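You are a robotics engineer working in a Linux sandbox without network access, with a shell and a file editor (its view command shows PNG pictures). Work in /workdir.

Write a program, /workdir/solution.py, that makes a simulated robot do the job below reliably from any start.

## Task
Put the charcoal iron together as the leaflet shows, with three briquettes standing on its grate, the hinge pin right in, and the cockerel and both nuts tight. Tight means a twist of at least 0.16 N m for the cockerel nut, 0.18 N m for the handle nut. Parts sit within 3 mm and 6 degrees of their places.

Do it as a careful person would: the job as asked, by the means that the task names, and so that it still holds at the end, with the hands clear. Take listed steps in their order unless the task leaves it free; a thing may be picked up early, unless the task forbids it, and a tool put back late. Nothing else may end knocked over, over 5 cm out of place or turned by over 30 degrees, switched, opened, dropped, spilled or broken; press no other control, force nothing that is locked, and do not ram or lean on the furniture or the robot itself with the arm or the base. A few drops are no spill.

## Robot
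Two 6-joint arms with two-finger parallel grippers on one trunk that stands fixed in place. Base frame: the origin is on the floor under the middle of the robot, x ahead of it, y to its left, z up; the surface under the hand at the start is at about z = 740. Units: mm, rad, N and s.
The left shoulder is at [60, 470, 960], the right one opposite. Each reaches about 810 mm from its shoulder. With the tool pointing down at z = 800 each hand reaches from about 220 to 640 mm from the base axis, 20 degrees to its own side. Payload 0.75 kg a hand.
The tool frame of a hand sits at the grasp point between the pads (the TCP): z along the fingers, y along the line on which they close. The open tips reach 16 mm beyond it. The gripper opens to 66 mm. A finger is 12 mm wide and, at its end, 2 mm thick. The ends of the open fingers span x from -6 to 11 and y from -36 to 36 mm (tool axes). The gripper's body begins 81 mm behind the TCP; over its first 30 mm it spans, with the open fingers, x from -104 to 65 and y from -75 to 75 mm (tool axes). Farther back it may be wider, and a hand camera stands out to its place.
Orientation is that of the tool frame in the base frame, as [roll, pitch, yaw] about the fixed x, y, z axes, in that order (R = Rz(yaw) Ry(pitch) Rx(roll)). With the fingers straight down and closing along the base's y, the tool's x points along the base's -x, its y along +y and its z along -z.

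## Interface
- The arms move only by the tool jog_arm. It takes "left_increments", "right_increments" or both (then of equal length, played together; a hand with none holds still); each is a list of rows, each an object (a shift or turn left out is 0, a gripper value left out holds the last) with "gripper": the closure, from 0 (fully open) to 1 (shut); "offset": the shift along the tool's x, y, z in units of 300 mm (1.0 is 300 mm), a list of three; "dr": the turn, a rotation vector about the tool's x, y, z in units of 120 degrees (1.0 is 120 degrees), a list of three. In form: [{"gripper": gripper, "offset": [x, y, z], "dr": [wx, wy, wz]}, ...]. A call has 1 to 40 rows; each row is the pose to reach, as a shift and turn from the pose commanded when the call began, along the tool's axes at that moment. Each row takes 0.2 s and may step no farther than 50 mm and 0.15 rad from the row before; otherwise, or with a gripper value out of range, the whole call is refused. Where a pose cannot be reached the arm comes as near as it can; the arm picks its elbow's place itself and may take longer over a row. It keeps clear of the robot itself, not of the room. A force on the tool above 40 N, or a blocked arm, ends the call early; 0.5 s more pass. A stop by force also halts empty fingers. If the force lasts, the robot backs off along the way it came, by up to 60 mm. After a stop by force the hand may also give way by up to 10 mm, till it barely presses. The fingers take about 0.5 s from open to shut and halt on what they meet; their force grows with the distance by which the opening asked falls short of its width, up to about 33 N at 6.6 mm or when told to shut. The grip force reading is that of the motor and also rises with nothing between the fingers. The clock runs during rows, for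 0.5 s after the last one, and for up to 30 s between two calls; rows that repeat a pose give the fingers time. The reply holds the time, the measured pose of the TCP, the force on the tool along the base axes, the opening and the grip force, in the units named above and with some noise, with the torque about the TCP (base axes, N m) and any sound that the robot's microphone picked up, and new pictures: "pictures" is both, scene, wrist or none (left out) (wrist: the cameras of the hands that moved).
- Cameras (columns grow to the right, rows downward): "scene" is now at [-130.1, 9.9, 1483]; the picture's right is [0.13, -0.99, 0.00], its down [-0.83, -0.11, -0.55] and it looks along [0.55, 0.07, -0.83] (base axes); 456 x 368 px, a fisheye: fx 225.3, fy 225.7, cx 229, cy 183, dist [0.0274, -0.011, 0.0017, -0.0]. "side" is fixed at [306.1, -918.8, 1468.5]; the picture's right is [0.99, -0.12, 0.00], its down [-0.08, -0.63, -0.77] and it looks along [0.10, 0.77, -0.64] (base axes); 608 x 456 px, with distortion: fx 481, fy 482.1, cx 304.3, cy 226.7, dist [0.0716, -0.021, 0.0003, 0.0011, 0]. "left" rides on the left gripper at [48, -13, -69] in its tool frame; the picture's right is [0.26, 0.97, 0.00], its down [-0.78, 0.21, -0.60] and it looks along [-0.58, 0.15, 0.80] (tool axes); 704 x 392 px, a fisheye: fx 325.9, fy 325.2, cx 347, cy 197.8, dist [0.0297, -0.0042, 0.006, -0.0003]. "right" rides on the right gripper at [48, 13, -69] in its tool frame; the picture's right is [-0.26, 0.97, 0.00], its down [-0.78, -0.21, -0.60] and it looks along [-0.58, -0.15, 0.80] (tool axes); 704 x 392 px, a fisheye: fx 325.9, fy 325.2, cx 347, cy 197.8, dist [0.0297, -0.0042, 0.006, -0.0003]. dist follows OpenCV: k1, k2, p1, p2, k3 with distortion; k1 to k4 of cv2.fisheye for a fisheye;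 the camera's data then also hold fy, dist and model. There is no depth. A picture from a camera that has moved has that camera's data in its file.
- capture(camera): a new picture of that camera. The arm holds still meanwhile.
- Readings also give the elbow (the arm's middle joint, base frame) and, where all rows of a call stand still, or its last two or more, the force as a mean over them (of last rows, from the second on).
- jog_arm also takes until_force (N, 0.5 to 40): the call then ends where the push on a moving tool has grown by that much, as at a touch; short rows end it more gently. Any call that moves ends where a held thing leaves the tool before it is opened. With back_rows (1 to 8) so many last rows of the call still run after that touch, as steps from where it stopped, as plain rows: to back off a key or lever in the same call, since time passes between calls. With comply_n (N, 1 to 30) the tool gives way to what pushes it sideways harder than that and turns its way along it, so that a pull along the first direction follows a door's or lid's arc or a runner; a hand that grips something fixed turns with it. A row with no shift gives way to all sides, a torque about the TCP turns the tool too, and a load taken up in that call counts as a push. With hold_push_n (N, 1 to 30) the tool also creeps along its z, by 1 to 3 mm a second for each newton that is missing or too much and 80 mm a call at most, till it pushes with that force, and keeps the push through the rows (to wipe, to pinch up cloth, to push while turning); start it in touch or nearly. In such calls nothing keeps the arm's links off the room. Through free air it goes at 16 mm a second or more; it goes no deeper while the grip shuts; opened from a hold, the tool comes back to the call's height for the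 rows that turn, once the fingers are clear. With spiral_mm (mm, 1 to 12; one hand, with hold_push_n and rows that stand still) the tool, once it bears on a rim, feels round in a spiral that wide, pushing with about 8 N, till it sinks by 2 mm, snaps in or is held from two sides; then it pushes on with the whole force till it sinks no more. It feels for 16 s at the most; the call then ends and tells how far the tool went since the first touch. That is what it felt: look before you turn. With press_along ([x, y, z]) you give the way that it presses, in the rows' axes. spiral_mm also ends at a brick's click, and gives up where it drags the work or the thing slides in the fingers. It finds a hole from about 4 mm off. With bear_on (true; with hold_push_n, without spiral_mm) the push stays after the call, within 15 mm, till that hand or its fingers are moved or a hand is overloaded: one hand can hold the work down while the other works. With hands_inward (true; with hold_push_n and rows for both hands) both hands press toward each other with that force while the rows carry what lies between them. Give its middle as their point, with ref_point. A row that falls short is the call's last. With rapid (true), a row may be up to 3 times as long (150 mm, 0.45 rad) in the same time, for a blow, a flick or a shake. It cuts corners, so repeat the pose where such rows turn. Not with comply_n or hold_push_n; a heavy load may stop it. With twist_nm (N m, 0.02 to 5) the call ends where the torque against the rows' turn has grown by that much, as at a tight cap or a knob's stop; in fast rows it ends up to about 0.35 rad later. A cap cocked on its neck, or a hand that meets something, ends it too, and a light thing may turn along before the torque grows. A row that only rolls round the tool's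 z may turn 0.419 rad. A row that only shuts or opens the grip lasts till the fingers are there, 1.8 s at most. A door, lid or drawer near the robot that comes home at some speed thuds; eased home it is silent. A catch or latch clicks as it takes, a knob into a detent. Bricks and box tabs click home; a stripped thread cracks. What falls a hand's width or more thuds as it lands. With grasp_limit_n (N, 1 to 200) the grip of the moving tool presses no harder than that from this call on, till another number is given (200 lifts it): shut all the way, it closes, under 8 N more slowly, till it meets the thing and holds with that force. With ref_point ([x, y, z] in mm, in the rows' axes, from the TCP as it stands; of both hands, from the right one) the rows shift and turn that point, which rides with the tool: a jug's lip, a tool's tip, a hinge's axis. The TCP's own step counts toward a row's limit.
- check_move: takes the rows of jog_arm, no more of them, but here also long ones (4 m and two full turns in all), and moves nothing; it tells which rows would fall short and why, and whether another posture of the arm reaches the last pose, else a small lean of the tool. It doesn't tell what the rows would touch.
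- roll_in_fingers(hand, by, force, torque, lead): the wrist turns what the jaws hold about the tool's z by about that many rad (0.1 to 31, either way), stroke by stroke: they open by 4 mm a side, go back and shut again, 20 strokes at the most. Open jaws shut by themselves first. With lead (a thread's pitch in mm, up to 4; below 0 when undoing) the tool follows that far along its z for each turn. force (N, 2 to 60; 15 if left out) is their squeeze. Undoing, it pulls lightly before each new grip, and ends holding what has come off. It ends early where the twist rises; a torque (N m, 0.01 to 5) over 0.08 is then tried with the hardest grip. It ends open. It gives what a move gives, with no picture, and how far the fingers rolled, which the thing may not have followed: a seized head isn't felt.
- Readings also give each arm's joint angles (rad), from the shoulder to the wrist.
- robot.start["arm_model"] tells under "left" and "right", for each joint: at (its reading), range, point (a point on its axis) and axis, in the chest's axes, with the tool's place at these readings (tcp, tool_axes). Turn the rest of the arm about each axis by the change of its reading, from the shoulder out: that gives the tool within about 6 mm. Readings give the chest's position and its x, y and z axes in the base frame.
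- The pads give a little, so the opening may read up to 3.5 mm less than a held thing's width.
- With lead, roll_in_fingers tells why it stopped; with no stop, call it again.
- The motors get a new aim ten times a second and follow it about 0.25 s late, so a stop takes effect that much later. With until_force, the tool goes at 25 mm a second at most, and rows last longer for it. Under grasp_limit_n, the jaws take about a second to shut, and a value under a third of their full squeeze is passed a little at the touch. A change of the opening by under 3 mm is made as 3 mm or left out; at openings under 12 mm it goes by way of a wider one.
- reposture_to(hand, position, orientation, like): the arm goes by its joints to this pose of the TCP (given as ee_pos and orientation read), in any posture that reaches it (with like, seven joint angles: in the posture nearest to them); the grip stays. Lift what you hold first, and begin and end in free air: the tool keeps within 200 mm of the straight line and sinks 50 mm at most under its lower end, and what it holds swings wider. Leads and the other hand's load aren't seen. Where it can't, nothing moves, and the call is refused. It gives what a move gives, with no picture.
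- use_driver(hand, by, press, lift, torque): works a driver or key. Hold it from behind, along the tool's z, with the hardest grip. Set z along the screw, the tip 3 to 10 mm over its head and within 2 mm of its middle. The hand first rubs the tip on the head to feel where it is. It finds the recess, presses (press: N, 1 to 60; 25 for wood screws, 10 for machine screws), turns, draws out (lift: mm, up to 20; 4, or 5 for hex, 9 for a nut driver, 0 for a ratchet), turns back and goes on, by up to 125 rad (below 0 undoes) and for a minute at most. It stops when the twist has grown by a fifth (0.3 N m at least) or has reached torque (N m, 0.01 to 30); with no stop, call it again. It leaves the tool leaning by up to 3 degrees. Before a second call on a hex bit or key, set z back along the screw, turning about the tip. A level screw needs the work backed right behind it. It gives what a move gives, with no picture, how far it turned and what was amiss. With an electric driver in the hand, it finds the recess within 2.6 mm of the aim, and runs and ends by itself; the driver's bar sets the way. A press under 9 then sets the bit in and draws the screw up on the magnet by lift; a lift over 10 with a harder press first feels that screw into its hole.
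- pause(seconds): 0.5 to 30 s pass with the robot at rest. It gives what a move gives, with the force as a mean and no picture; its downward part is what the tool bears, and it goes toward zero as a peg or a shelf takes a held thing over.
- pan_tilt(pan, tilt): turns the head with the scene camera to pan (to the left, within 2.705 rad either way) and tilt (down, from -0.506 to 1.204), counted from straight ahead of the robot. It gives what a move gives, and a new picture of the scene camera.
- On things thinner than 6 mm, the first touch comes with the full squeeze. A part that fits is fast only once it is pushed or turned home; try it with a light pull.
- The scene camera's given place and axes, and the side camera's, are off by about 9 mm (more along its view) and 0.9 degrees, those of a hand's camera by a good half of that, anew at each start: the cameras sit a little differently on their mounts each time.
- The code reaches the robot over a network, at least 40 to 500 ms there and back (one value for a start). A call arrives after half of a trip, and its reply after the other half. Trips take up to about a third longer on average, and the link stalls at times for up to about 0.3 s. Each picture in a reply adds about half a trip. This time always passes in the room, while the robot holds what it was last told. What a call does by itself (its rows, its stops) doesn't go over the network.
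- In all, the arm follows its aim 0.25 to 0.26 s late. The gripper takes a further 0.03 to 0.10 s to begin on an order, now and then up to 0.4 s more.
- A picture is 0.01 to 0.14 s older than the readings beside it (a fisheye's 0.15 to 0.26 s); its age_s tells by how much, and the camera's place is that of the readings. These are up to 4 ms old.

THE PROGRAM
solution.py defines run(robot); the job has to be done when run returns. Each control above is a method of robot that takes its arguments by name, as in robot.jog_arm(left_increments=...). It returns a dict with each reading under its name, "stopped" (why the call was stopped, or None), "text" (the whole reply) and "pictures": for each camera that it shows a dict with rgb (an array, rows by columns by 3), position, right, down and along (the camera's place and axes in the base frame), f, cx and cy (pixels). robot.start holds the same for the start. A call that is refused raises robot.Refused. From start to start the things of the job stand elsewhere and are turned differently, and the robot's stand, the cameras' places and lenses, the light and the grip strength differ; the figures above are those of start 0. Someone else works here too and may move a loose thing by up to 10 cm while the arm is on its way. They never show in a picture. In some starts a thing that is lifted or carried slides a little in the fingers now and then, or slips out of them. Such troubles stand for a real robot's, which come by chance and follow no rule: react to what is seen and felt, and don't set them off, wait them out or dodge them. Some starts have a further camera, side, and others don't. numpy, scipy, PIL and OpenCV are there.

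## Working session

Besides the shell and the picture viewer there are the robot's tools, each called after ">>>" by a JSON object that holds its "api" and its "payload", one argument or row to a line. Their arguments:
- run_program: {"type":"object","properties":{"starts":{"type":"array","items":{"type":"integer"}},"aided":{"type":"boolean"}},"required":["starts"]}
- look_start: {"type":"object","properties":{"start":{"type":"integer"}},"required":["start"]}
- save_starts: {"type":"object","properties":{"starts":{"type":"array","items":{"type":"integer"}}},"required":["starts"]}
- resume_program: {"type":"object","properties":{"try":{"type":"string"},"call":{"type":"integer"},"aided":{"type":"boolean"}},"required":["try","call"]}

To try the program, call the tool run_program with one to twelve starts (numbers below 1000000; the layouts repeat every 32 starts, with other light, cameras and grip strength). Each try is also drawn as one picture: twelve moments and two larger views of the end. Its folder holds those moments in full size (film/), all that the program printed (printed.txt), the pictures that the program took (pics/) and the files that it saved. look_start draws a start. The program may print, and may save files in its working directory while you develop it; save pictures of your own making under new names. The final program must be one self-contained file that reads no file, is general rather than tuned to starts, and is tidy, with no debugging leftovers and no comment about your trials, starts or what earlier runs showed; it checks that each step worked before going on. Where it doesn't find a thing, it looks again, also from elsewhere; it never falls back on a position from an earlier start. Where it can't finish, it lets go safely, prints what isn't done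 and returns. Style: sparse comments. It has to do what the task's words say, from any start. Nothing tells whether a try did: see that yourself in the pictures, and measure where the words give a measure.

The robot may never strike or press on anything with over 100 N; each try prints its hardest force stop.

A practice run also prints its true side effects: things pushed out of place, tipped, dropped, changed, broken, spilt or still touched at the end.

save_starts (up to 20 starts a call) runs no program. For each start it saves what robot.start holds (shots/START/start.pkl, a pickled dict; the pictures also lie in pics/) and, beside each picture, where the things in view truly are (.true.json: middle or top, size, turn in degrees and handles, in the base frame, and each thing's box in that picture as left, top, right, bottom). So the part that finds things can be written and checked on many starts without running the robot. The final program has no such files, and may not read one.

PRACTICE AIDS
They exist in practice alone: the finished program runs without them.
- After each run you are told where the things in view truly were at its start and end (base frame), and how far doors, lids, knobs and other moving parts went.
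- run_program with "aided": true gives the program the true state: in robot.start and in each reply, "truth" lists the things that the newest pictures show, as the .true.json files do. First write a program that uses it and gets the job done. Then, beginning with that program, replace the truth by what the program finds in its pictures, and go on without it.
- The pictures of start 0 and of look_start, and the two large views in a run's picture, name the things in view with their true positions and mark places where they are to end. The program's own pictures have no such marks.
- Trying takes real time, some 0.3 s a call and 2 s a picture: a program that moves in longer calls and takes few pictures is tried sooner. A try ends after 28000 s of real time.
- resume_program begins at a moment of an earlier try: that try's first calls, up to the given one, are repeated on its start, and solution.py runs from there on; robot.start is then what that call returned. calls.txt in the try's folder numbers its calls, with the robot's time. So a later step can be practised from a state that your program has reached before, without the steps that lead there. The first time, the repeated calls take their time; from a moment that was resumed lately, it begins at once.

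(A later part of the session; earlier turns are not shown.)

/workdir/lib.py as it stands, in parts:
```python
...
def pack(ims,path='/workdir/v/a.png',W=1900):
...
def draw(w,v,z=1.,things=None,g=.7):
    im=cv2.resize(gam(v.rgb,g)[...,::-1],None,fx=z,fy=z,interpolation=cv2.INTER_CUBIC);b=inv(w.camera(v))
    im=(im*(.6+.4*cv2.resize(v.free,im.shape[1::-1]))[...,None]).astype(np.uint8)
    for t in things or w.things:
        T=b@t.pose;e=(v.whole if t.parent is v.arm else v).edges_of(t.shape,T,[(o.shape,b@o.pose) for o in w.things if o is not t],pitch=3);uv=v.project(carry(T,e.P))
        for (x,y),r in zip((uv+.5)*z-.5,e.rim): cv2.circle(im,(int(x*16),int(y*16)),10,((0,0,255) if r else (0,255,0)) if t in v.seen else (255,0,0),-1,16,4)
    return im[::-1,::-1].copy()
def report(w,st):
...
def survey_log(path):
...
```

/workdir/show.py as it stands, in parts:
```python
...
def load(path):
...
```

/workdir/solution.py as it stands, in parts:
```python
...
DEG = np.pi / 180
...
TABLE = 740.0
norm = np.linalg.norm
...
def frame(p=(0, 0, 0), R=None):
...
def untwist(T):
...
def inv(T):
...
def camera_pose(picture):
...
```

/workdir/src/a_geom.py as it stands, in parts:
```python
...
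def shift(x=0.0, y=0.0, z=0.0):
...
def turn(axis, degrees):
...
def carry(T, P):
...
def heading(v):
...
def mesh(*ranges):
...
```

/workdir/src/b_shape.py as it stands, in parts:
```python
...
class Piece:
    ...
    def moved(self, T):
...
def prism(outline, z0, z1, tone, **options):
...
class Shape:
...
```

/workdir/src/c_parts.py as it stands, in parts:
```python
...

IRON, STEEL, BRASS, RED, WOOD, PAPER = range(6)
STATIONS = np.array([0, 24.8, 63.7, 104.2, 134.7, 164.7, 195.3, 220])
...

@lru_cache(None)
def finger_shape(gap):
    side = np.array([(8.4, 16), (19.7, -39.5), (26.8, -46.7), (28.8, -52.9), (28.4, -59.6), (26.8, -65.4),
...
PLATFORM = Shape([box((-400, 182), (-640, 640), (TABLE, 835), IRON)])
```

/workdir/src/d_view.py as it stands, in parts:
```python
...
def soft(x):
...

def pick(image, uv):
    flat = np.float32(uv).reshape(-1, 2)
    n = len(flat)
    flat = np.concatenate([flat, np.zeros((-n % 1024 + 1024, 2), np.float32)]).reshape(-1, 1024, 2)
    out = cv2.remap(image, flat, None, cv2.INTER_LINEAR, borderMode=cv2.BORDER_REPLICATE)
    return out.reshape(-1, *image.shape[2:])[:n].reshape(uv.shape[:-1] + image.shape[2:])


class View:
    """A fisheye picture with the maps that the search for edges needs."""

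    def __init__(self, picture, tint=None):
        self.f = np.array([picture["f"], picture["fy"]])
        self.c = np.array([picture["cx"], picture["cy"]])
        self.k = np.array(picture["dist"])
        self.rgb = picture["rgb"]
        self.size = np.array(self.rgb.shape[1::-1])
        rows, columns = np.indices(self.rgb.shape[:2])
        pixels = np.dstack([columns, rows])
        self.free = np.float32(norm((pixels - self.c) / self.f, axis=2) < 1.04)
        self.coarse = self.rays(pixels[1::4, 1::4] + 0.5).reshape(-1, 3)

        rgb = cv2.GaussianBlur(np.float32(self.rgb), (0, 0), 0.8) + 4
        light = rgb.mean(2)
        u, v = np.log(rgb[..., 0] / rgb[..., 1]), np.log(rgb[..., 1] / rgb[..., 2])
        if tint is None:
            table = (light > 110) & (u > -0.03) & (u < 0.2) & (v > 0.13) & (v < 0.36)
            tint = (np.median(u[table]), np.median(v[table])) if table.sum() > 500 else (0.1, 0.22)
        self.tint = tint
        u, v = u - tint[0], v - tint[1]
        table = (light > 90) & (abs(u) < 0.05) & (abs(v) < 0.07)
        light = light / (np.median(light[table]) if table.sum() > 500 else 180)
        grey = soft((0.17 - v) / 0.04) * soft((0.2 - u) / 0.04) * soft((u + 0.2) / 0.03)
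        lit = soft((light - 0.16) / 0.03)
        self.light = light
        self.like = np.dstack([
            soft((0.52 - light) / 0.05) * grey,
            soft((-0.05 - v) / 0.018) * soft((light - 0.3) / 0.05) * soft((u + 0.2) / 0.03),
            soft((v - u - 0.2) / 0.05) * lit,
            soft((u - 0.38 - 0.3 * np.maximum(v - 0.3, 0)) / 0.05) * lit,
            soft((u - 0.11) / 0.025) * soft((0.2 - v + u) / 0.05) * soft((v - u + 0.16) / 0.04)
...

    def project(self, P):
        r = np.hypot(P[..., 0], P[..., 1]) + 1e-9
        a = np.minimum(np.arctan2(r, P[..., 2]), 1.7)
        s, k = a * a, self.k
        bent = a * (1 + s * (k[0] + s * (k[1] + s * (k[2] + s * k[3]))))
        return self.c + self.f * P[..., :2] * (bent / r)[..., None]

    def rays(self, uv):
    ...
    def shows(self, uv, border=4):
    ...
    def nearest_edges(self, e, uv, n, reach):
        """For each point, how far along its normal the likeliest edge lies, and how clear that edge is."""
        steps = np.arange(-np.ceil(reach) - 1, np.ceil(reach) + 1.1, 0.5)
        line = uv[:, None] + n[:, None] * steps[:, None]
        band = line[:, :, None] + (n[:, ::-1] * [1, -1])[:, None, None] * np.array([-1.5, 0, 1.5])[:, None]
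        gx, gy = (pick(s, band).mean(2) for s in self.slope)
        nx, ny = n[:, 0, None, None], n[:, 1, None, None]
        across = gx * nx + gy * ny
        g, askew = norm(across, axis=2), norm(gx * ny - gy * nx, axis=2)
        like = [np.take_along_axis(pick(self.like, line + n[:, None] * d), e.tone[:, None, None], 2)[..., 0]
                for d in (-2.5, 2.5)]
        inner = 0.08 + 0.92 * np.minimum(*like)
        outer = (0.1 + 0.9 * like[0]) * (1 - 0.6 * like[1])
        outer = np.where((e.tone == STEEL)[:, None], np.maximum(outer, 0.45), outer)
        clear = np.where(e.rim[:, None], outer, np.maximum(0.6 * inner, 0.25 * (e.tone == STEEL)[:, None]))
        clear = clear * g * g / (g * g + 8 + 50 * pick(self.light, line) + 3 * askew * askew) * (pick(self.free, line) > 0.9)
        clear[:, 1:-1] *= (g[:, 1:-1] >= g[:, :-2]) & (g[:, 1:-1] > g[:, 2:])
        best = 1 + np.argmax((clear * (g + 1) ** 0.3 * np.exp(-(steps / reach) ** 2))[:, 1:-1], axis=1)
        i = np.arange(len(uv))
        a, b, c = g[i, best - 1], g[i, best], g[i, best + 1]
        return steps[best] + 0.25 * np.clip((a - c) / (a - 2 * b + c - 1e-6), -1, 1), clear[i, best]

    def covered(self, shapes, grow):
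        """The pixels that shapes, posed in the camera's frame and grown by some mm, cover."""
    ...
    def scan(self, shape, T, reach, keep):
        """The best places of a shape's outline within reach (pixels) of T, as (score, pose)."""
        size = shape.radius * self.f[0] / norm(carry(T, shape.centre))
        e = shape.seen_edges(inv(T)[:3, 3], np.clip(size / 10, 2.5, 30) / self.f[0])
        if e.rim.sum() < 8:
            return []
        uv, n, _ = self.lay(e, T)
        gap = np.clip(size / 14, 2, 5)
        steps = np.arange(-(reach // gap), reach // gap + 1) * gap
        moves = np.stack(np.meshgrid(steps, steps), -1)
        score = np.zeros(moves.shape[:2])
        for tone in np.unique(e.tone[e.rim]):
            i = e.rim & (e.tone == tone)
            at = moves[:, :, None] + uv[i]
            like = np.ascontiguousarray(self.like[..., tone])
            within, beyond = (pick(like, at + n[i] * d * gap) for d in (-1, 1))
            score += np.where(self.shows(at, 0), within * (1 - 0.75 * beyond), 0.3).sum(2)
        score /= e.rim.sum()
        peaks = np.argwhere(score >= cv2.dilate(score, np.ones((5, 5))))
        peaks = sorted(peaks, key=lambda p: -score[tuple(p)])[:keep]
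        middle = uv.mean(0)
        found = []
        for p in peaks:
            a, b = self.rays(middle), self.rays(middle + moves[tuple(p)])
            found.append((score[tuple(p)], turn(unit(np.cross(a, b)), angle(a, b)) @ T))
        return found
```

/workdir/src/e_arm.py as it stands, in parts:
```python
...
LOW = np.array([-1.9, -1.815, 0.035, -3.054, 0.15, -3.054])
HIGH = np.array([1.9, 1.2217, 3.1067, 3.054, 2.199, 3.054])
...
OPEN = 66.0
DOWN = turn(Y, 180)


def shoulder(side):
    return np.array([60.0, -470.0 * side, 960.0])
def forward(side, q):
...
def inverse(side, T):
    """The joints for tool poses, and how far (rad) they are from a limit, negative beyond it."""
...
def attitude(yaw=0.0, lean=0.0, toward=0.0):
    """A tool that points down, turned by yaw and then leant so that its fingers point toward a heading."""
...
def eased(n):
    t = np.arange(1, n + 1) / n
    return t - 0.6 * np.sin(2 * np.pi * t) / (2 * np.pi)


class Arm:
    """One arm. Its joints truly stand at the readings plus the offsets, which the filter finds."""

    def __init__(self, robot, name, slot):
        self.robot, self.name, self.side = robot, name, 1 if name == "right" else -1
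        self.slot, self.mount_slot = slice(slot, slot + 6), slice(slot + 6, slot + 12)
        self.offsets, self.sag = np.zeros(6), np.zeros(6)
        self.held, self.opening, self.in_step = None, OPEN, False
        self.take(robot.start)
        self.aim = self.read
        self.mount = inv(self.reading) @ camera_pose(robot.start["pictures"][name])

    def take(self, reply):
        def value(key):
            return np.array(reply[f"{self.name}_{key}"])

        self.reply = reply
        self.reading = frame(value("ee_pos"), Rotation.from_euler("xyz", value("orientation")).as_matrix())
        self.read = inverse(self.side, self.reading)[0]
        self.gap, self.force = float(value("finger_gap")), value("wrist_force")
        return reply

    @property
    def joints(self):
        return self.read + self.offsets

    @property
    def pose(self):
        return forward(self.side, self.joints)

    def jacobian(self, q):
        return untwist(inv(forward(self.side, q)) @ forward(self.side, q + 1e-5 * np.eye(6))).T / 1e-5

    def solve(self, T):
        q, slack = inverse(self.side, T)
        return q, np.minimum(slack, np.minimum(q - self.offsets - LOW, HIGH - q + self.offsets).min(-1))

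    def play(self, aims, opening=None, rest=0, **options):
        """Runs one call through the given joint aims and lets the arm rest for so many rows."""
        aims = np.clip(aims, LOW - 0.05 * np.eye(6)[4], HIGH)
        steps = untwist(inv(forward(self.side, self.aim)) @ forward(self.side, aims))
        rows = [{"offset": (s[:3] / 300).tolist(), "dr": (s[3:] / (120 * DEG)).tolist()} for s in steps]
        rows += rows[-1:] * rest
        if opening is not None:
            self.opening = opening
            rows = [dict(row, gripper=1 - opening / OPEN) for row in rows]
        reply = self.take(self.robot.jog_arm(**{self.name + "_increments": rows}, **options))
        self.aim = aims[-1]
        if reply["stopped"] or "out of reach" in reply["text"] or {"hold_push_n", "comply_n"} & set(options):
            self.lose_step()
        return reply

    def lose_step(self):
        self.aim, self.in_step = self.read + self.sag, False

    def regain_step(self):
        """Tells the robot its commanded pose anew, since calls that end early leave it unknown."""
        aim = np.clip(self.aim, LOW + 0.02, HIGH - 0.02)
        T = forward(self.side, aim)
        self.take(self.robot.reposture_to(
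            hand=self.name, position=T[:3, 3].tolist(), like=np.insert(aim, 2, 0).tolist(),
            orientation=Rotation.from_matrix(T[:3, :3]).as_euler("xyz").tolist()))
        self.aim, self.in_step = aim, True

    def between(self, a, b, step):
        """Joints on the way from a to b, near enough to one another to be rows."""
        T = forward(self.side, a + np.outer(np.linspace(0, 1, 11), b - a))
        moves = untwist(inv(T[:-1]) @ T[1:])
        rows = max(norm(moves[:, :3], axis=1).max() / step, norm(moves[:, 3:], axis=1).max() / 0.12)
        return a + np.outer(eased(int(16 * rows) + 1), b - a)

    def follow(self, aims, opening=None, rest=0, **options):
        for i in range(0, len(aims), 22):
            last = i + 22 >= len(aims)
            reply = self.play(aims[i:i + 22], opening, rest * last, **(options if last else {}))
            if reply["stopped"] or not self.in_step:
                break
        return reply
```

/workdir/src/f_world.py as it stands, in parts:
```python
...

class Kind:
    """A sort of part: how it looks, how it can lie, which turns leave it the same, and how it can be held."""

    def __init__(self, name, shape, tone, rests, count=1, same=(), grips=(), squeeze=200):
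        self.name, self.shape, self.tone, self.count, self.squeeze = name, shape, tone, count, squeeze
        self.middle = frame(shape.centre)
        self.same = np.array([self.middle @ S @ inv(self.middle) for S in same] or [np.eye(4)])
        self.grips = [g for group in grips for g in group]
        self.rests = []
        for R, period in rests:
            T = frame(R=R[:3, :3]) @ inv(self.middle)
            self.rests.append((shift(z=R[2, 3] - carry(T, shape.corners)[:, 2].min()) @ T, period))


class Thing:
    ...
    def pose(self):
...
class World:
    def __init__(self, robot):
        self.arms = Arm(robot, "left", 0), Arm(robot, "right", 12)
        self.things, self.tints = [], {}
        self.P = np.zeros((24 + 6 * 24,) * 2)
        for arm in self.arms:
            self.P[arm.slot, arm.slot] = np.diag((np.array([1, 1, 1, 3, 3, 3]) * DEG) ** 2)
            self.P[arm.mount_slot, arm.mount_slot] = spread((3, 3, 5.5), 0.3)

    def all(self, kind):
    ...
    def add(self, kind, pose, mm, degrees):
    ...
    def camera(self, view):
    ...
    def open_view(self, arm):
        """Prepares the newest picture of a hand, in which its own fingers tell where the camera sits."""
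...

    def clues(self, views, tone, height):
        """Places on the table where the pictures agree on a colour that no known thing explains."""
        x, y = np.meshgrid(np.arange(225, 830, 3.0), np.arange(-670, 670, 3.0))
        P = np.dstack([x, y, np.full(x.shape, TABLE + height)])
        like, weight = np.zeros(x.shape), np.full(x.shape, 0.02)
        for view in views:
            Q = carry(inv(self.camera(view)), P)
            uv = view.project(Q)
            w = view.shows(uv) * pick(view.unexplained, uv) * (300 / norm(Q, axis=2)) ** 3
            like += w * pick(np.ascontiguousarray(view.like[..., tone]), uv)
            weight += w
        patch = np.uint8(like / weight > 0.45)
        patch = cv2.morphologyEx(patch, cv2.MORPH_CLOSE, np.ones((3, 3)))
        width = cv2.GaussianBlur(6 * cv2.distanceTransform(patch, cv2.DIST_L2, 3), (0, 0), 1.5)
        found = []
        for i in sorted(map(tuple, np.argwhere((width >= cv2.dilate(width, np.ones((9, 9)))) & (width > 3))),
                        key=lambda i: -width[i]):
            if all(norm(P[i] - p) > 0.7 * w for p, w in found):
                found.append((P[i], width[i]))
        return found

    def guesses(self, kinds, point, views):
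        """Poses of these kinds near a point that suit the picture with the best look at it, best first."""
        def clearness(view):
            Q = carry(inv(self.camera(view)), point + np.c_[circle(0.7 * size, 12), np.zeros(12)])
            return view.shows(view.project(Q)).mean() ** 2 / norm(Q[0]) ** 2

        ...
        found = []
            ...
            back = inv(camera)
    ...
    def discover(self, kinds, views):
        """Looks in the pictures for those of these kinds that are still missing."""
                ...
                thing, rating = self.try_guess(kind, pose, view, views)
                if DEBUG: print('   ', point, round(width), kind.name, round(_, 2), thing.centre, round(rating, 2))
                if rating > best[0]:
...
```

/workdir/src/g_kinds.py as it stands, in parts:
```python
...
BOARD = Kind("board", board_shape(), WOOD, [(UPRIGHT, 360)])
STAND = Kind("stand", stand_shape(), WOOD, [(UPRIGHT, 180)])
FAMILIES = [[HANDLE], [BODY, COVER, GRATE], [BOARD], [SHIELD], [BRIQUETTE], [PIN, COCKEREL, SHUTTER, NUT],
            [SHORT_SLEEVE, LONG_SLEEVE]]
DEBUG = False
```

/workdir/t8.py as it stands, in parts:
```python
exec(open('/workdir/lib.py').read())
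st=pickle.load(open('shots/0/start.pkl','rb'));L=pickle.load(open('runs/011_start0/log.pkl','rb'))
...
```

```bash
cd /workdir && ls runs/011_start0 runs/011_start0/pics | head -30; head -5 runs/011_start0/calls.txt | cut -c1-200; python3 - <<'E'
s=open('/workdir/src/d_view.py').read()
a=s.index('def pick(');b=s.index('    def project(')
s=s[:a]+'''def pick(image, uv):
    """An image's values at any array of pixel positions."""
    flat = np.float32(uv).reshape(-1, 2)
    n = len(flat)
    flat = np.concatenate([flat, np.zeros((-n % 256 + 256, 2), np.float32)]).reshape(-1, 256, 2)
    out = cv2.remap(image, flat, None, cv2.INTER_LINEAR, borderMode=cv2.BORDER_REPLICATE)
    return out.reshape(-1, *image.shape[2:])[:n].reshape(uv.shape[:-1] + image.shape[2:]) / np.float32(255)


class View:
    """A fisheye picture, with maps of its edges and of how much each pixel looks like each material."""

    def __init__(self, picture, tint=None):
        self.f = np.array([picture["f"], picture["fy"]])
        self.c = np.array([picture["cx"], picture["cy"]])
        self.k = np.array(picture["dist"])
        self.rgb = picture["rgb"]
        self.size = np.array(self.rgb.shape[1::-1])
        pixels = np.dstack(np.indices(self.rgb.shape[:2])[::-1])
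        self.free = np.uint8(255) * (norm((pixels - self.c) / self.f, axis=2) < 1.04)
        self.coarse = self.rays(pixels[1::4, 1::4] + 0.5).reshape(-1, 3)

        rgb = cv2.GaussianBlur(np.float32(self.rgb), (0, 0), 0.85) + 4
        self.slope = [np.int16(cv2.Sobel(rgb, cv2.CV_32F, *d, ksize=1) * 127.5) for d in ((1, 0), (0, 1))]
        light = rgb.mean(2)
        u, v = np.log(rgb[..., 0] / rgb[..., 1]), np.log(rgb[..., 1] / rgb[..., 2])
        if tint is None:
            table = (light > 110) & (u > -0.03) & (u < 0.2) & (v > 0.13) & (v < 0.36)
            tint = (np.median(u[table]), np.median(v[table])) if table.sum() > 500 else (0.1, 0.22)
        self.tint = tint
        u, v = u - tint[0], v - tint[1]
        table = (light > 90) & (abs(u) < 0.05) & (abs(v) < 0.07)
        light = light / (np.median(light[table]) if table.sum() > 500 else 180)
        grey = soft((0.17 - v) / 0.04) * soft((0.2 - u) / 0.04) * soft((u + 0.2) / 0.03)
        lit = soft((light - 0.16) / 0.03)
        self.light = np.uint8(255 * np.minimum(light, 1))
        self.like = np.uint8(255 * np.array([
            soft((0.52 - light) / 0.05) * grey,
            soft((-0.05 - v) / 0.018) * soft((light - 0.3) / 0.05) * soft((u + 0.2) / 0.03),
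            soft((v - u - 0.2) / 0.05) * lit,
            soft((u - 0.38 - 0.3 * np.maximum(v - 0.3, 0)) / 0.05) * lit,
            soft((u - 0.11) / 0.025) * soft((0.2 - v + u) / 0.05) * soft((v - u + 0.16) / 0.04)
            * soft((light - 0.33) / 0.05),
            soft((0.08 - abs(u)) / 0.015) * soft((0.09 - abs(v - 0.02)) / 0.015) * soft((light - 0.5) / 0.05)]))

'''+s[b:]
s=s.replace('''        like = [np.take_along_axis(pick(self.like, line + n[:, None] * d), e.tone[:, None, None], 2)[..., 0]
                for d in (-2.5, 2.5)]
''','''        like = np.zeros((2, *g.shape))
        for tone in np.unique(e.tone):
            i = e.tone == tone
            like[:, i] = pick(self.like[tone], np.array([line[i] + n[i, None] * d for d in (-2.5, 2.5)]))
''')
s=s.replace('''            like = np.ascontiguousarray(self.like[..., tone])
            within, beyond = (pick(like, at + n[i] * d * gap) for d in (-1, 1))''','''            within, beyond = (pick(self.like[tone], at + n[i] * d * gap) for d in (-1, 1))''')
open('/workdir/src/d_view.py','w').write(s)
s=open('/workdir/src/c_parts.py').read()
s=s.replace("IRON, STEEL, BRASS, RED, WOOD, PAPER = range(6)","IRON, STEEL, BRASS, RED, WOOD, BARE = range(6)")
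s=s.replace('''@lru_cache(None)
def finger_shape''','''def leaflet_shape():
    side = [(0, 0), (200, 0), (129, 265), (122, 268), (-3, 3)]
    return Shape([prism(side, -207, 207, STEEL, drawn=False).moved(turn(X, 90))])


@lru_cache(None)
def finger_shape''')
open('/workdir/src/c_parts.py','w').write(s)
s=open('/workdir/src/f_world.py').read()
a=s.index('    def clues(');b=s.index('    def guesses(')
s=s[:a]+'''    def mask_known(self, views):
        for view in views:
            back = inv(self.camera(view))
            known = [(t.shape, back @ t.pose) for t in self.things if t.kind is not BOARD]
            view.unexplained = view.free * ~view.covered(known + [(PLATFORM, back)], 3)

    def plan_of(self, views, tone, height):
        """A map of the table: how well the pictures agree on a colour that no known thing explains."""
        like, weight = np.zeros(GRID.shape[:2]), np.full(GRID.shape[:2], 0.02)
        for view in views:
            Q = carry(inv(self.camera(view)), GRID + height * Z)
            uv = view.project(Q)
            w = view.shows(uv) * pick(view.unexplained, uv) * (300 / norm(Q, axis=2)) ** 3
            like += w * pick(view.like[tone], uv)
            weight += w
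        return np.uint8(255 * like / weight)

    def map_room(self, views):
        """Finds the table's top and the leaflet that stands on it."""
        self.mask_known(views)
        bare = self.plan_of(views, BARE, 0)
        _, labels, sizes, _ = cv2.connectedComponentsWithStats(cv2.erode(np.uint8(bare > 170), np.ones((5, 5))))
        labels = np.isin(labels, 1 + np.flatnonzero(sizes[1:, 4] > 0.2 * sizes[1:, 4].max()))
        corners = cv2.boxPoints(cv2.minAreaRect(np.argwhere(labels)[:, ::-1].copy()))
        top = cv2.fillConvexPoly(np.zeros_like(bare), np.int32(corners.round()), 1)
        self.inland = np.uint8(np.minimum(CELL * cv2.distanceTransform(np.pad(top, 1), cv2.DIST_L2, 3), 255))[1:-1, 1:-1]
        paper = self.plan_of(views, STEEL, 2)
        x, y, yaw = mesh(np.arange(500, 820, 5), np.arange(-350, 351, 10), np.arange(-40, 41, 2))
        feet = shift(x, y, TABLE) @ turn(Z, yaw)
        along = np.outer(np.linspace(-195, 195, 14), Y)
        ends = np.outer([-222, 222] * 2, Y) + np.outer([10, 10, 25, 25], X)
        front, behind, beside = (pick(paper, cell_of(carry(feet, P))).mean(1) for P in (along - 6 * X, along + 6 * X, ends))
        score = behind - front - 0.2 * beside
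        if score.max() > 0.25:
            self.add(LEAFLET, feet[score.argmax()], 0, 0)

    def clues(self, views, tone, height):
        """Places on the table, widest first, where something of this colour is not yet accounted for."""
        patch = np.uint8(self.plan_of(views, tone, height) > (75 if tone == STEEL else 115)) * (self.inland > 0)
        patch = cv2.morphologyEx(patch, cv2.MORPH_CLOSE, np.ones((3, 3)))
        width = cv2.GaussianBlur(2 * CELL * cv2.distanceTransform(patch, cv2.DIST_L2, 3), (0, 0), 1.5)
        peaks = np.argwhere((width >= cv2.dilate(width, np.ones((9, 9)))) & (width > 3))
        found = []
        for i in sorted(map(tuple, peaks), key=lambda i: -width[i]):
            if all(norm(GRID[i] - p) > 0.7 * w for p, w in found):
                found.append((GRID[i] + height * Z, width[i]))
        return found

'''+s[b:]
s=s.replace('''        for view in views:
            back = inv(self.camera(view))
            known = [(t.shape, back @ t.pose) for t in self.things if t.kind is not BOARD]
            view.unexplained = np.float32(~view.covered(known + [(PLATFORM, back)], 3))
        tone, size''','''        self.mask_known(views)
        tone, size''')
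s=s.replace('''class Kind:''','''CELL = 3.0
GRID = np.stack(np.meshgrid(np.arange(201, 840, CELL), np.arange(-690, 690, CELL), TABLE), -1)[:, :, 0]


def cell_of(P):
    return (P[..., :2] - GRID[0, 0, :2]) / CELL


class Kind:''')
s=s.replace('''        self.things, self.tints = [], {}
''','''        self.things, self.tints = [], {}
        self.inland = np.full(GRID.shape[:2], 255, np.uint8)
''')
s=s.replace("if DEBUG: print('   ', point, round(width), kind.name, round(_, 2), thing.centre, round(rating, 2))","if DEBUG and rating > max(best[0] - 0.1, 0) * (best[1] is None) + best[0] * (best[1] is not None): print('   ', point, round(width), kind.name, round(_, 2), thing.centre, round(rating, 2))")
open('/workdir/src/f_world.py','w').write(s)
s=open('/workdir/src/g_kinds.py').read()
s=s.replace('FAMILIES =','LEAFLET = Kind("leaflet", leaflet_shape(), BARE, [])\nFAMILIES =')
open('/workdir/src/g_kinds.py','w').write(s)
E
cat > t6.py <<'E'
exec(open('/workdir/lib.py').read())
for p in sys.argv[1].split(','):
    st=int(p.split('start')[1]);DEBUG=len(sys.argv)>2
    t0=time.time();w,V=survey_log(f'runs/{p}/log.pkl')
    for f in FAMILIES[:3]: w.discover(f,V)
    w.map_room(V)
    for f in FAMILIES[3:]: w.discover(f,V)
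    print(st,round(time.time()-t0),report(w,st),[(t.pose[:2,3],heading(t.pose[:,0]).round()) for t in w.all(LEAFLET)],GRID[w.inland>0].min(0)[:2])
pack([draw(w,v,.67) for v in V])
E
python3 t6.py 011_start0,011_start1 & python3 t6.py 011_start2,011_start3; wait
```

```text
runs/011_start0:
calls.txt
film
film.png
log.pkl
pics
printed.txt
solution.py

runs/011_start0/pics:
000_left.json
000_left.png
000_right.json
000_right.png
000_scene.json
000_scene.png
000_side.json
000_side.png
006_scene.json
006_scene.png
007_left.json
007_left.png
008_left.json
008_left.png
010_left.json
010_left.png
011_left.json
011_left.png
013_left.json
013_left.png
1 0.9 s reposture_to
2 5.7 s jog_arm
3 6.8 s reposture_to
4 10.5 s jog_arm
5 10.9 s capture
0 23 handl0.68 body0.60 lid0.61 grate0.53 shiel0.72 briqu0.82 briqu0.83 briqu0.83 hinge0.55 cocke0.67 shutt0.72 nut0.72 [83. 99.  1.] nut0.67 short0.55 short0.54 long 0.58 long 0.51 [ 337. -243.  -11.] [(array([675., -80.]), np.float64(10.0))] [ 243. -645.]
1 32 handl0.72 [ 6. -2. -1.] body0.57 [ 7. -2.  1.] lid0.62 [ 8. -1. -1.] MISSING grate shiel0.74 [ 5. -3. -1.] briqu0.79 [10. -3. -0.] briqu0.76 [11. -3. -0.] briqu0.81 [10. -3. -0.] hinge0.53 [ 3. -2.  1.] cocke0.56 [ 4. -2. -1.] shutt0.74 [ 7. -3.  0.] nut0.69 [ 3. -2.  0.] nut0.70 [134. -37.   0.] short0.51 short0.56 [ 6. -3.  0.] long 0.55 [ 5. -2.  0.] long 0.53 [316.  97. -19.] [(array([690.,  50.]), np.float64(0.0))] [ 243. -648.]
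2 30 handl0.64 [-3.  0. -1.] body0.49 [-3.  0.  1.] MISSING lid grate0.44 [-2.  2. -0.] shiel0.74 briqu0.78 briqu0.79 [-1.  3. -2.] briqu0.78 [-4.  3. -0.] hinge0.57 [-4.  1.  1.] cocke0.54 [-5.  1. -1.] shutt0.72 nut0.68 [119. -40.   1.] nut0.66 short0.52 [-3. -1.  0.] short0.45 [-2.  1. -1.] MISSING long sleeve long 0.52 [(array([695., -20.]), np.float64(2.0))] [ 237. -645.]
3 36 handl0.74 [-4. -1. -0.] body0.58 [-5.  0.  1.] lid0.54 [-7. -0. -1.] MISSING grate shiel0.75 briqu0.84 [-6.  2. -0.] briqu0.84 [-8.  3. -0.] briqu0.83 [-9.  2. -0.] hinge0.50 cocke0.61 [-3. -2.  0.] shutt0.73 nut0.73 [  89. -121.    1.] nut0.68 MISSING short sleeve long 0.56 [-4. -1. -0.] long 0.58 [ 305. -230.  -11.] [(array([695., -40.]), np.float64(-4.0))] [ 234. -591.]
```

```bash
cd /workdir && sed -i 's/^pack(\[draw.*/print([(a.offsets\/DEG,untwist(a.mount)[:3]) for a in w.arms]);pack([draw(w,v,.67) for v in V])/' t6.py && python3 t6.py 011_start1 d
```

```text
    [333. -45. 752.] 18 handle 0.86 [336.28 -48.02 751.6 ] 0.72
    [333. -45. 752.] 18 handle 0.34 [340.25 -51.42 751.6 ] 0.72
    [516.  39. 770.] 137 body 0.56 [505.05  72.25 787.69] 0.57
    [339. 231. 770.] 90 lid 0.61 [345.08 232.43 791.33] 0.62
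    [ 408. -273.  752.] 150 board 0.56 [ 405.92 -309.03  751.76] 0.62
    [ 408. -273.  752.] 150 board 0.53 [ 405.86 -309.18  751.66] 0.63
    [ 564. -315.  752.] 52 shield 0.96 [ 567.56 -295.77  757.03] 0.69
    [ 564. -315.  752.] 52 shield 0.91 [ 567.38 -295.91  758.04] 0.74
    [633. 264. 770.] 38 briquette 0.87 [639.49 263.55 761.81] 0.78
    [633. 264. 770.] 38 briquette 0.75 [639.46 263.48 761.82] 0.79
    [633. 264. 770.] 38 briquette 0.75 [639.57 263.66 761.81] 0.79
    [717. 390. 770.] 33 briquette 0.84 [719.09 388.97 761.98] 0.75
    [717. 390. 770.] 33 briquette 0.75 [719.01 389.24 761.99] 0.76
    [621. 333. 770.] 33 briquette 0.86 [621.11 332.42 761.94] 0.81
    [621. 333. 770.] 33 briquette 0.82 [621.08 332.36 761.94] 0.81
    [621. 333. 770.] 33 briquette 0.75 [621.01 332.4  761.94] 0.81
    [ 552. -102.  752.] 35 shutter 0.79 [ 553.28 -102.8   746.1 ] 0.73
    [ 552. -102.  752.] 35 shutter 0.59 [ 553.31 -102.89  746.11] 0.74
    [ 297. -258.  752.] 19 cockerel 0.71 [ 293.27 -258.27  748.09] 0.56
    [ 411. -486.  752.] 17 nut 0.94 [ 410.22 -486.4   747.31] 0.69
    [ 411. -486.  752.] 17 nut 0.92 [ 410.18 -486.37  747.32] 0.69
    [ 543. -519.  752.] 16 nut 0.95 [ 541.42 -520.57  747.43] 0.69
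    [ 543. -519.  752.] 16 nut 0.94 [ 541.29 -520.57  747.43] 0.7
    [ 402. -378.  752.] 9 hinge pin 0.86 [ 447.55 -377.9   756.65] 0.53
    [489. 258. 752.] 44 long sleeve 0.6 [496.7  241.57 748.09] 0.35
    [ 285. -405.  752.] 12 short sleeve 0.81 [ 289.35 -404.15  750.03] 0.51
    [ 282. -162.  752.] 11 long sleeve 0.52 [ 286.42 -150.61  759.08] 0.55
    [ 705. -168.  752.] 8 short sleeve 0.59 [ 700.79 -159.82  748.1 ] 0.32
    [ 705. -168.  752.] 8 long sleeve 0.57 [ 709.75 -158.98  748.1 ] 0.34
    [ 705. -168.  752.] 8 long sleeve 0.56 [ 695.19 -148.75  748.11] 0.53
    [ 498. -108.  752.] 6 short sleeve 0.3 [ 494.25 -104.71  750.  ] 0.56
1 29 handl0.72 [ 6. -2. -1.] body0.57 [ 7. -2.  1.] lid0.62 [ 8. -1. -1.] MISSING grate shiel0.74 [ 5. -3. -1.] briqu0.79 [10. -3. -0.] briqu0.76 [11. -3. -0.] briqu0.81 [10. -3. -0.] hinge0.53 [ 3. -2.  1.] cocke0.56 [ 4. -2. -1.] shutt0.74 [ 7. -3.  0.] nut0.69 [ 3. -2.  0.] nut0.70 [134. -37.   0.] short0.51 short0.56 [ 6. -3.  0.] long 0.55 [ 5. -2.  0.] long 0.53 [316.  97. -19.] [(array([690.,  50.]), np.float64(0.0))] [ 243. -648.]
[(array([-0.62,  0.  , -0.42,  2.57, -1.88,  2.27]), array([ 50.2 , -13.42, -73.26])), (array([-1.4 , -0.19,  0.19,  2.73, -1.08, -6.64]), array([ 51.86,  12.76, -76.14]))]
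```

View /workdir/v/a.png

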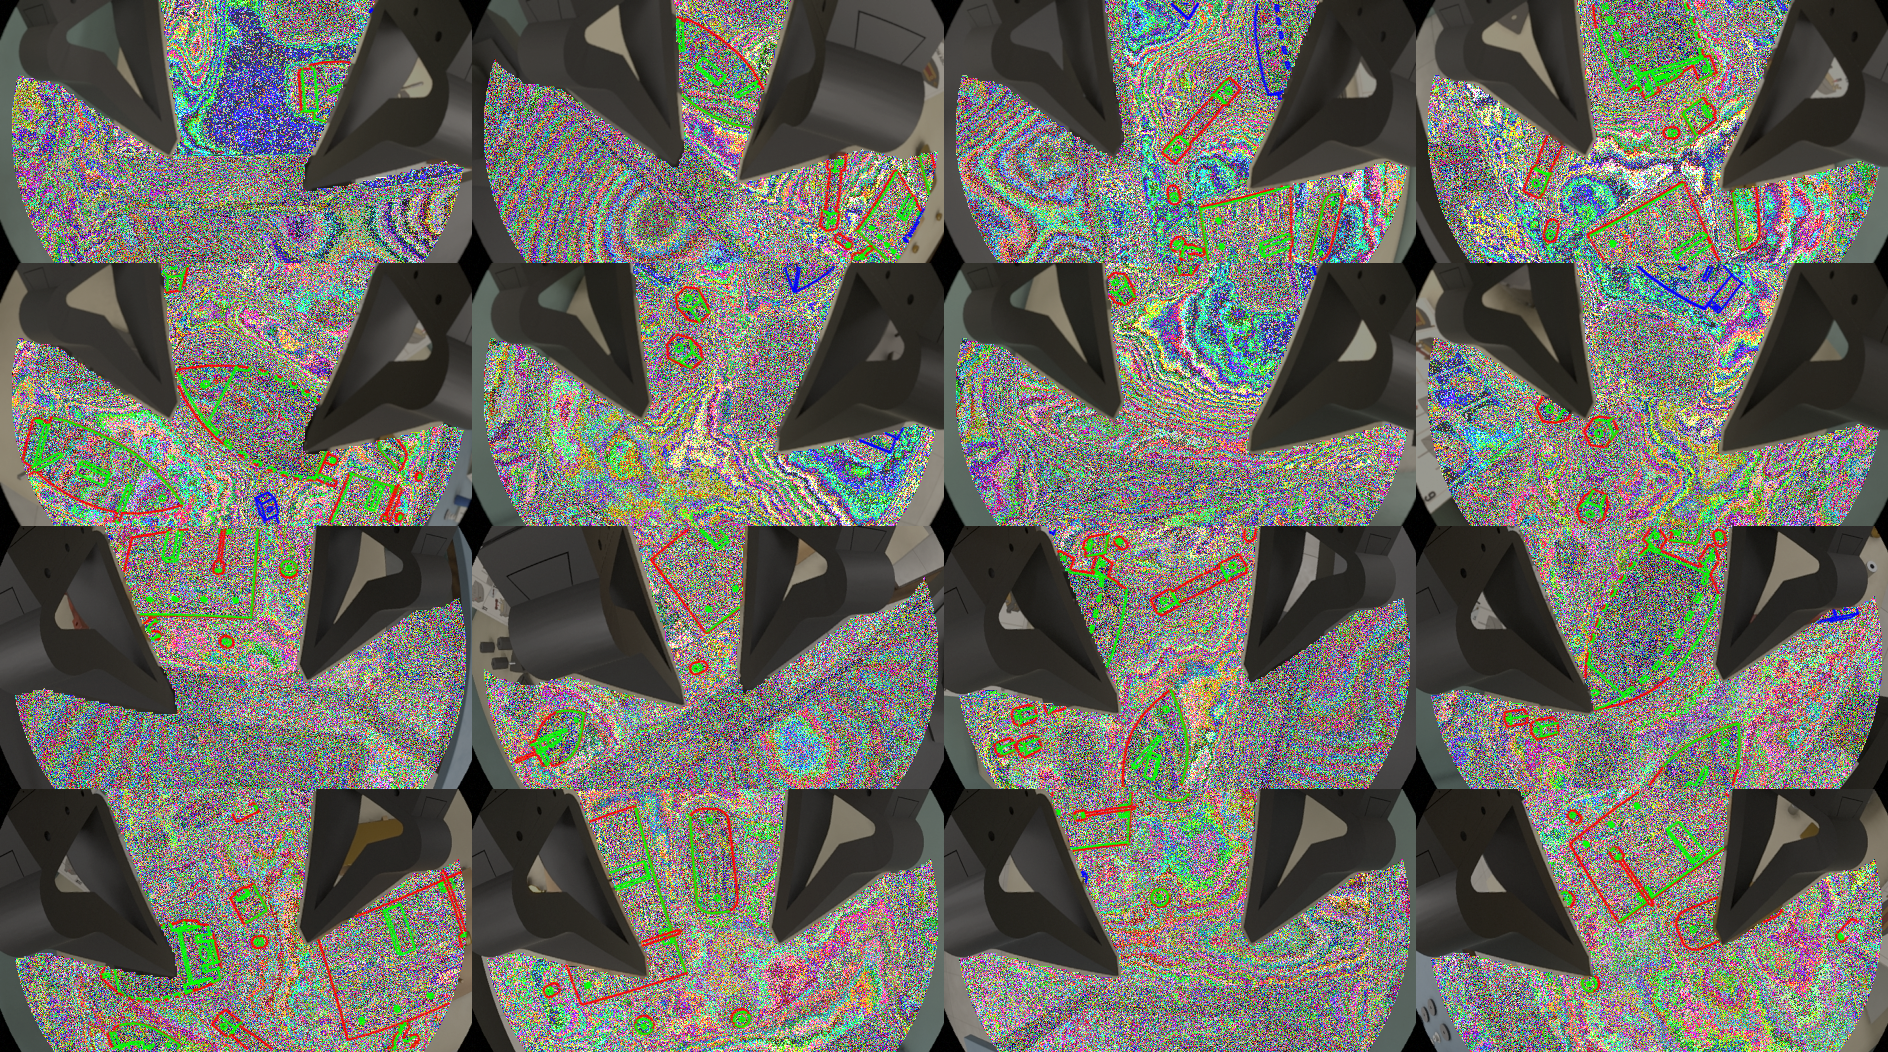

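```bash
cd /workdir && sed -i 's/(.6+.4\*cv2.resize(v.free,im.shape\[1::-1\]))/(.6+.4\/255*cv2.resize(v.free,im.shape[1::-1]))/' lib.py && python3 - <<'E'
s=open('/workdir/src/e_arm.py').read()
s=s.replace('''DOWN = turn(Y, 180)
''','''DOWN = turn(Y, 180)
# How far each joint comes to rest from its aim after moving backward and forward, by friction and weight
LAG = np.array([[0.08, 1.5, 0.8, 0.07, 0.12, 0.14], [-0.08, 0.3, 0.2, -0.07, -0.12, -0.14]]) * DEG
''')
a=s.index('class Arm:')
s=s[:a]+'''class Arm:
    """One arm. Its joints truly stand at the readings plus the offsets, which the filter finds."""

    def __init__(self, robot, name, slot):
        self.robot, self.name, self.side = robot, name, 1 if name == "right" else -1
        self.slot, self.mount_slot = slice(slot, slot + 6), slice(slot + 6, slot + 12)
        self.offsets, self.trim, self.sense = np.zeros(6), np.zeros(6), np.full(6, 0.5)
        self.held, self.opening = None, OPEN
        self.take(robot.start)
        self.lose_step()
        self.mount = inv(self.reading) @ camera_pose(robot.start["pictures"][name])

    def take(self, reply):
        def value(key):
            return np.array(reply[f"{self.name}_{key}"])

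        self.reply = reply
        self.reading = frame(value("ee_pos"), Rotation.from_euler("xyz", value("orientation")).as_matrix())
        self.read = inverse(self.side, self.reading)[0]
        self.gap, self.force = float(value("finger_gap")), value("wrist_force")
        return reply

    @property
    def joints(self):
        return self.read + self.offsets

    @property
    def pose(self):
        return forward(self.side, self.joints)

    @property
    def goal(self):
        """The joints that the arm was last sent to."""
        return self.wish - self.trim + self.offsets

    def jacobian(self, q):
        return untwist(inv(forward(self.side, q)) @ forward(self.side, q + 1e-5 * np.eye(6))).T / 1e-5

    def solve(self, T):
        q, slack = inverse(self.side, T)
        return q, np.minimum(slack, np.minimum(q - self.offsets - LOW, HIGH - q + self.offsets).min(-1))

    def lag(self):
        return LAG[0] + (LAG[1] - LAG[0]) * self.sense

    def play(self, path, opening=None, rest=0, **options):
        """Runs one call through a path of joints and lets the arm rest for so many rows."""
        aims = []
        for wish in np.asarray(path) - self.offsets + self.trim:
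            self.sense = np.clip(self.sense + (wish - self.wish) / (0.25 * DEG), 0, 1)
            self.wish = wish
            aims.append(np.clip(wish - self.lag(), LOW - 0.05 * np.eye(6)[4], HIGH))
        steps = untwist(inv(forward(self.side, self.aim)) @ forward(self.side, aims))
        rows = [{"offset": (s[:3] / 300).tolist(), "dr": (s[3:] / (120 * DEG)).tolist()} for s in steps]
        rows += rows[-1:] * rest
        if opening is not None:
            self.opening = opening
            rows = [dict(row, gripper=1 - opening / OPEN) for row in rows]
        reply = self.take(self.robot.jog_arm(**{self.name + "_increments": rows}, **options))
        self.aim = aims[-1]
        if reply["stopped"] or "out of reach" in reply["text"] or {"hold_push_n", "comply_n"} & set(options):
            self.lose_step()
        return reply

    def lose_step(self):
        """A call that ends early or gives way leaves the commanded pose known only roughly."""
        self.wish = self.read + self.trim
        self.aim, self.in_step = self.wish - self.lag(), False

    def regain_step(self):
        self.trim = np.zeros(6)
        self.aim = np.clip(self.read - self.lag(), LOW + 0.02, HIGH - 0.02)
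        T = forward(self.side, self.aim)
        self.take(self.robot.reposture_to(
            hand=self.name, position=T[:3, 3].tolist(), like=np.insert(self.aim, 2, 0).tolist(),
            orientation=Rotation.from_matrix(T[:3, :3]).as_euler("xyz").tolist()))
        self.wish, self.in_step = self.aim + self.lag(), True

    def between(self, a, b, step):
        """Joints on the way from a to b, near enough to one another to be rows."""
        T = forward(self.side, a + np.outer(np.linspace(0, 1, 11), b - a))
        moves = untwist(inv(T[:-1]) @ T[1:])
        rows = max(norm(moves[:, :3], axis=1).max() / step, norm(moves[:, 3:], axis=1).max() / 0.125)
        return a + np.outer(eased(int(14 * rows) + 1), b - a)

    def follow(self, path, opening=None, rest=0, **options):
        for i in range(0, len(path), 22):
            last = i + 22 >= len(path)
            reply = self.play(path[i:i + 22], opening, rest * last, **(options if last else {}))
            if reply["stopped"] or "out of reach" in reply["text"]:
                break
        return reply
'''
s=s.replace("return t - 0.6 * np.sin","return t - 0.4 * np.sin")
open('/workdir/src/e_arm.py','w').write(s)
E
cat > rec.py <<'E'


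import pickle,os,time
cv2.setNumThreads(1)
class Recorder:
    def __init__(s,robot,n=0):
        s.robot=robot;s.start=robot.start;s.Refused=robot.Refused;s.n=n;s.log=[];s.keep('start',{},robot.start)
    def keep(s,name,kw,r):
        r=dict(r);r['pictures']={k:{a:b for a,b in p.items() if a!='rgb'} for k,p in r.get('pictures',{}).items()}
        s.log.append(dict(n=s.n,name=name,kw=kw,reply=r))
    def __getattr__(s,name):
        def f(**kw):
            r=getattr(s.robot,name)(**kw);s.n+=1;s.keep(name,kw,r);return r
        return f
    def save(s): pickle.dump(s.log,open('log.pkl','wb'))
E
cat > x2.py <<'E'
SURVEY=[(550,-570,1080,100,10,-60),(420,-440,1050,90,20,-120),(420,-370,1020,0,20,150),(310,-290,1110,10,20,120),(300,-150,1100,20,10,180),(480,-270,1080,-20,20,120),(580,-470,1040,-140,40,30)]
def run(robot):
    robot=Recorder(robot);t0=time.time()
    try:
        arms=[Arm(robot,'left',0),Arm(robot,'right',12)]
        def go(a,p,**k):
            s=a.side;x,y,z,yaw,lean,to=p
            if not a.in_step: a.regain_step()
            a.follow(a.between(a.goal,a.solve(shift(x,y*s,z)@attitude(yaw*s,lean,to*s))[0],45),**k)
        for a in arms: go(a,(260,-500,1080,0,0,0))
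        for a in arms:
            for p in SURVEY: go(a,p,rest=3,pictures='wrist')
            go(a,(260,-500,1080,0,0,0))
        print(round(time.time()-t0))
    finally: robot.save()
E
cat src/[a-e]_*.py rec.py x2.py > solution.py; cat >> lib.py <<'E'
def load_log(run):
    L=pickle.load(open(f'/workdir/runs/{run}/log.pkl','rb'));return L
def with_rgb(run,l):
    r=dict(l['reply']);r['pictures']={k:dict(p,rgb=cv2.imread(f"/workdir/runs/{run}/pics/{l['n']+(l['n']>0):03d}_{k}.png")[...,::-1].copy()) for k,p in r['pictures'].items()};return r
def survey_log(run,n=14):
    L=load_log(run);w=World(SimpleNamespace(start=L[0]['reply']));V=[]
    for l in L[1:]:
        for k in l['reply']['pictures']:
            if k in('left','right') and len(V)<n:
                a=w.arms[k=='right'];a.take(with_rgb(run,l));V.append(w.open_view(a))
    return w,V
E
(sleep 45; ps aux --sort=-rss | head -15 | awk '{print $3,$6,$11,$12}' > /tmp/ps.txt) &
```

```text
(no output)
```

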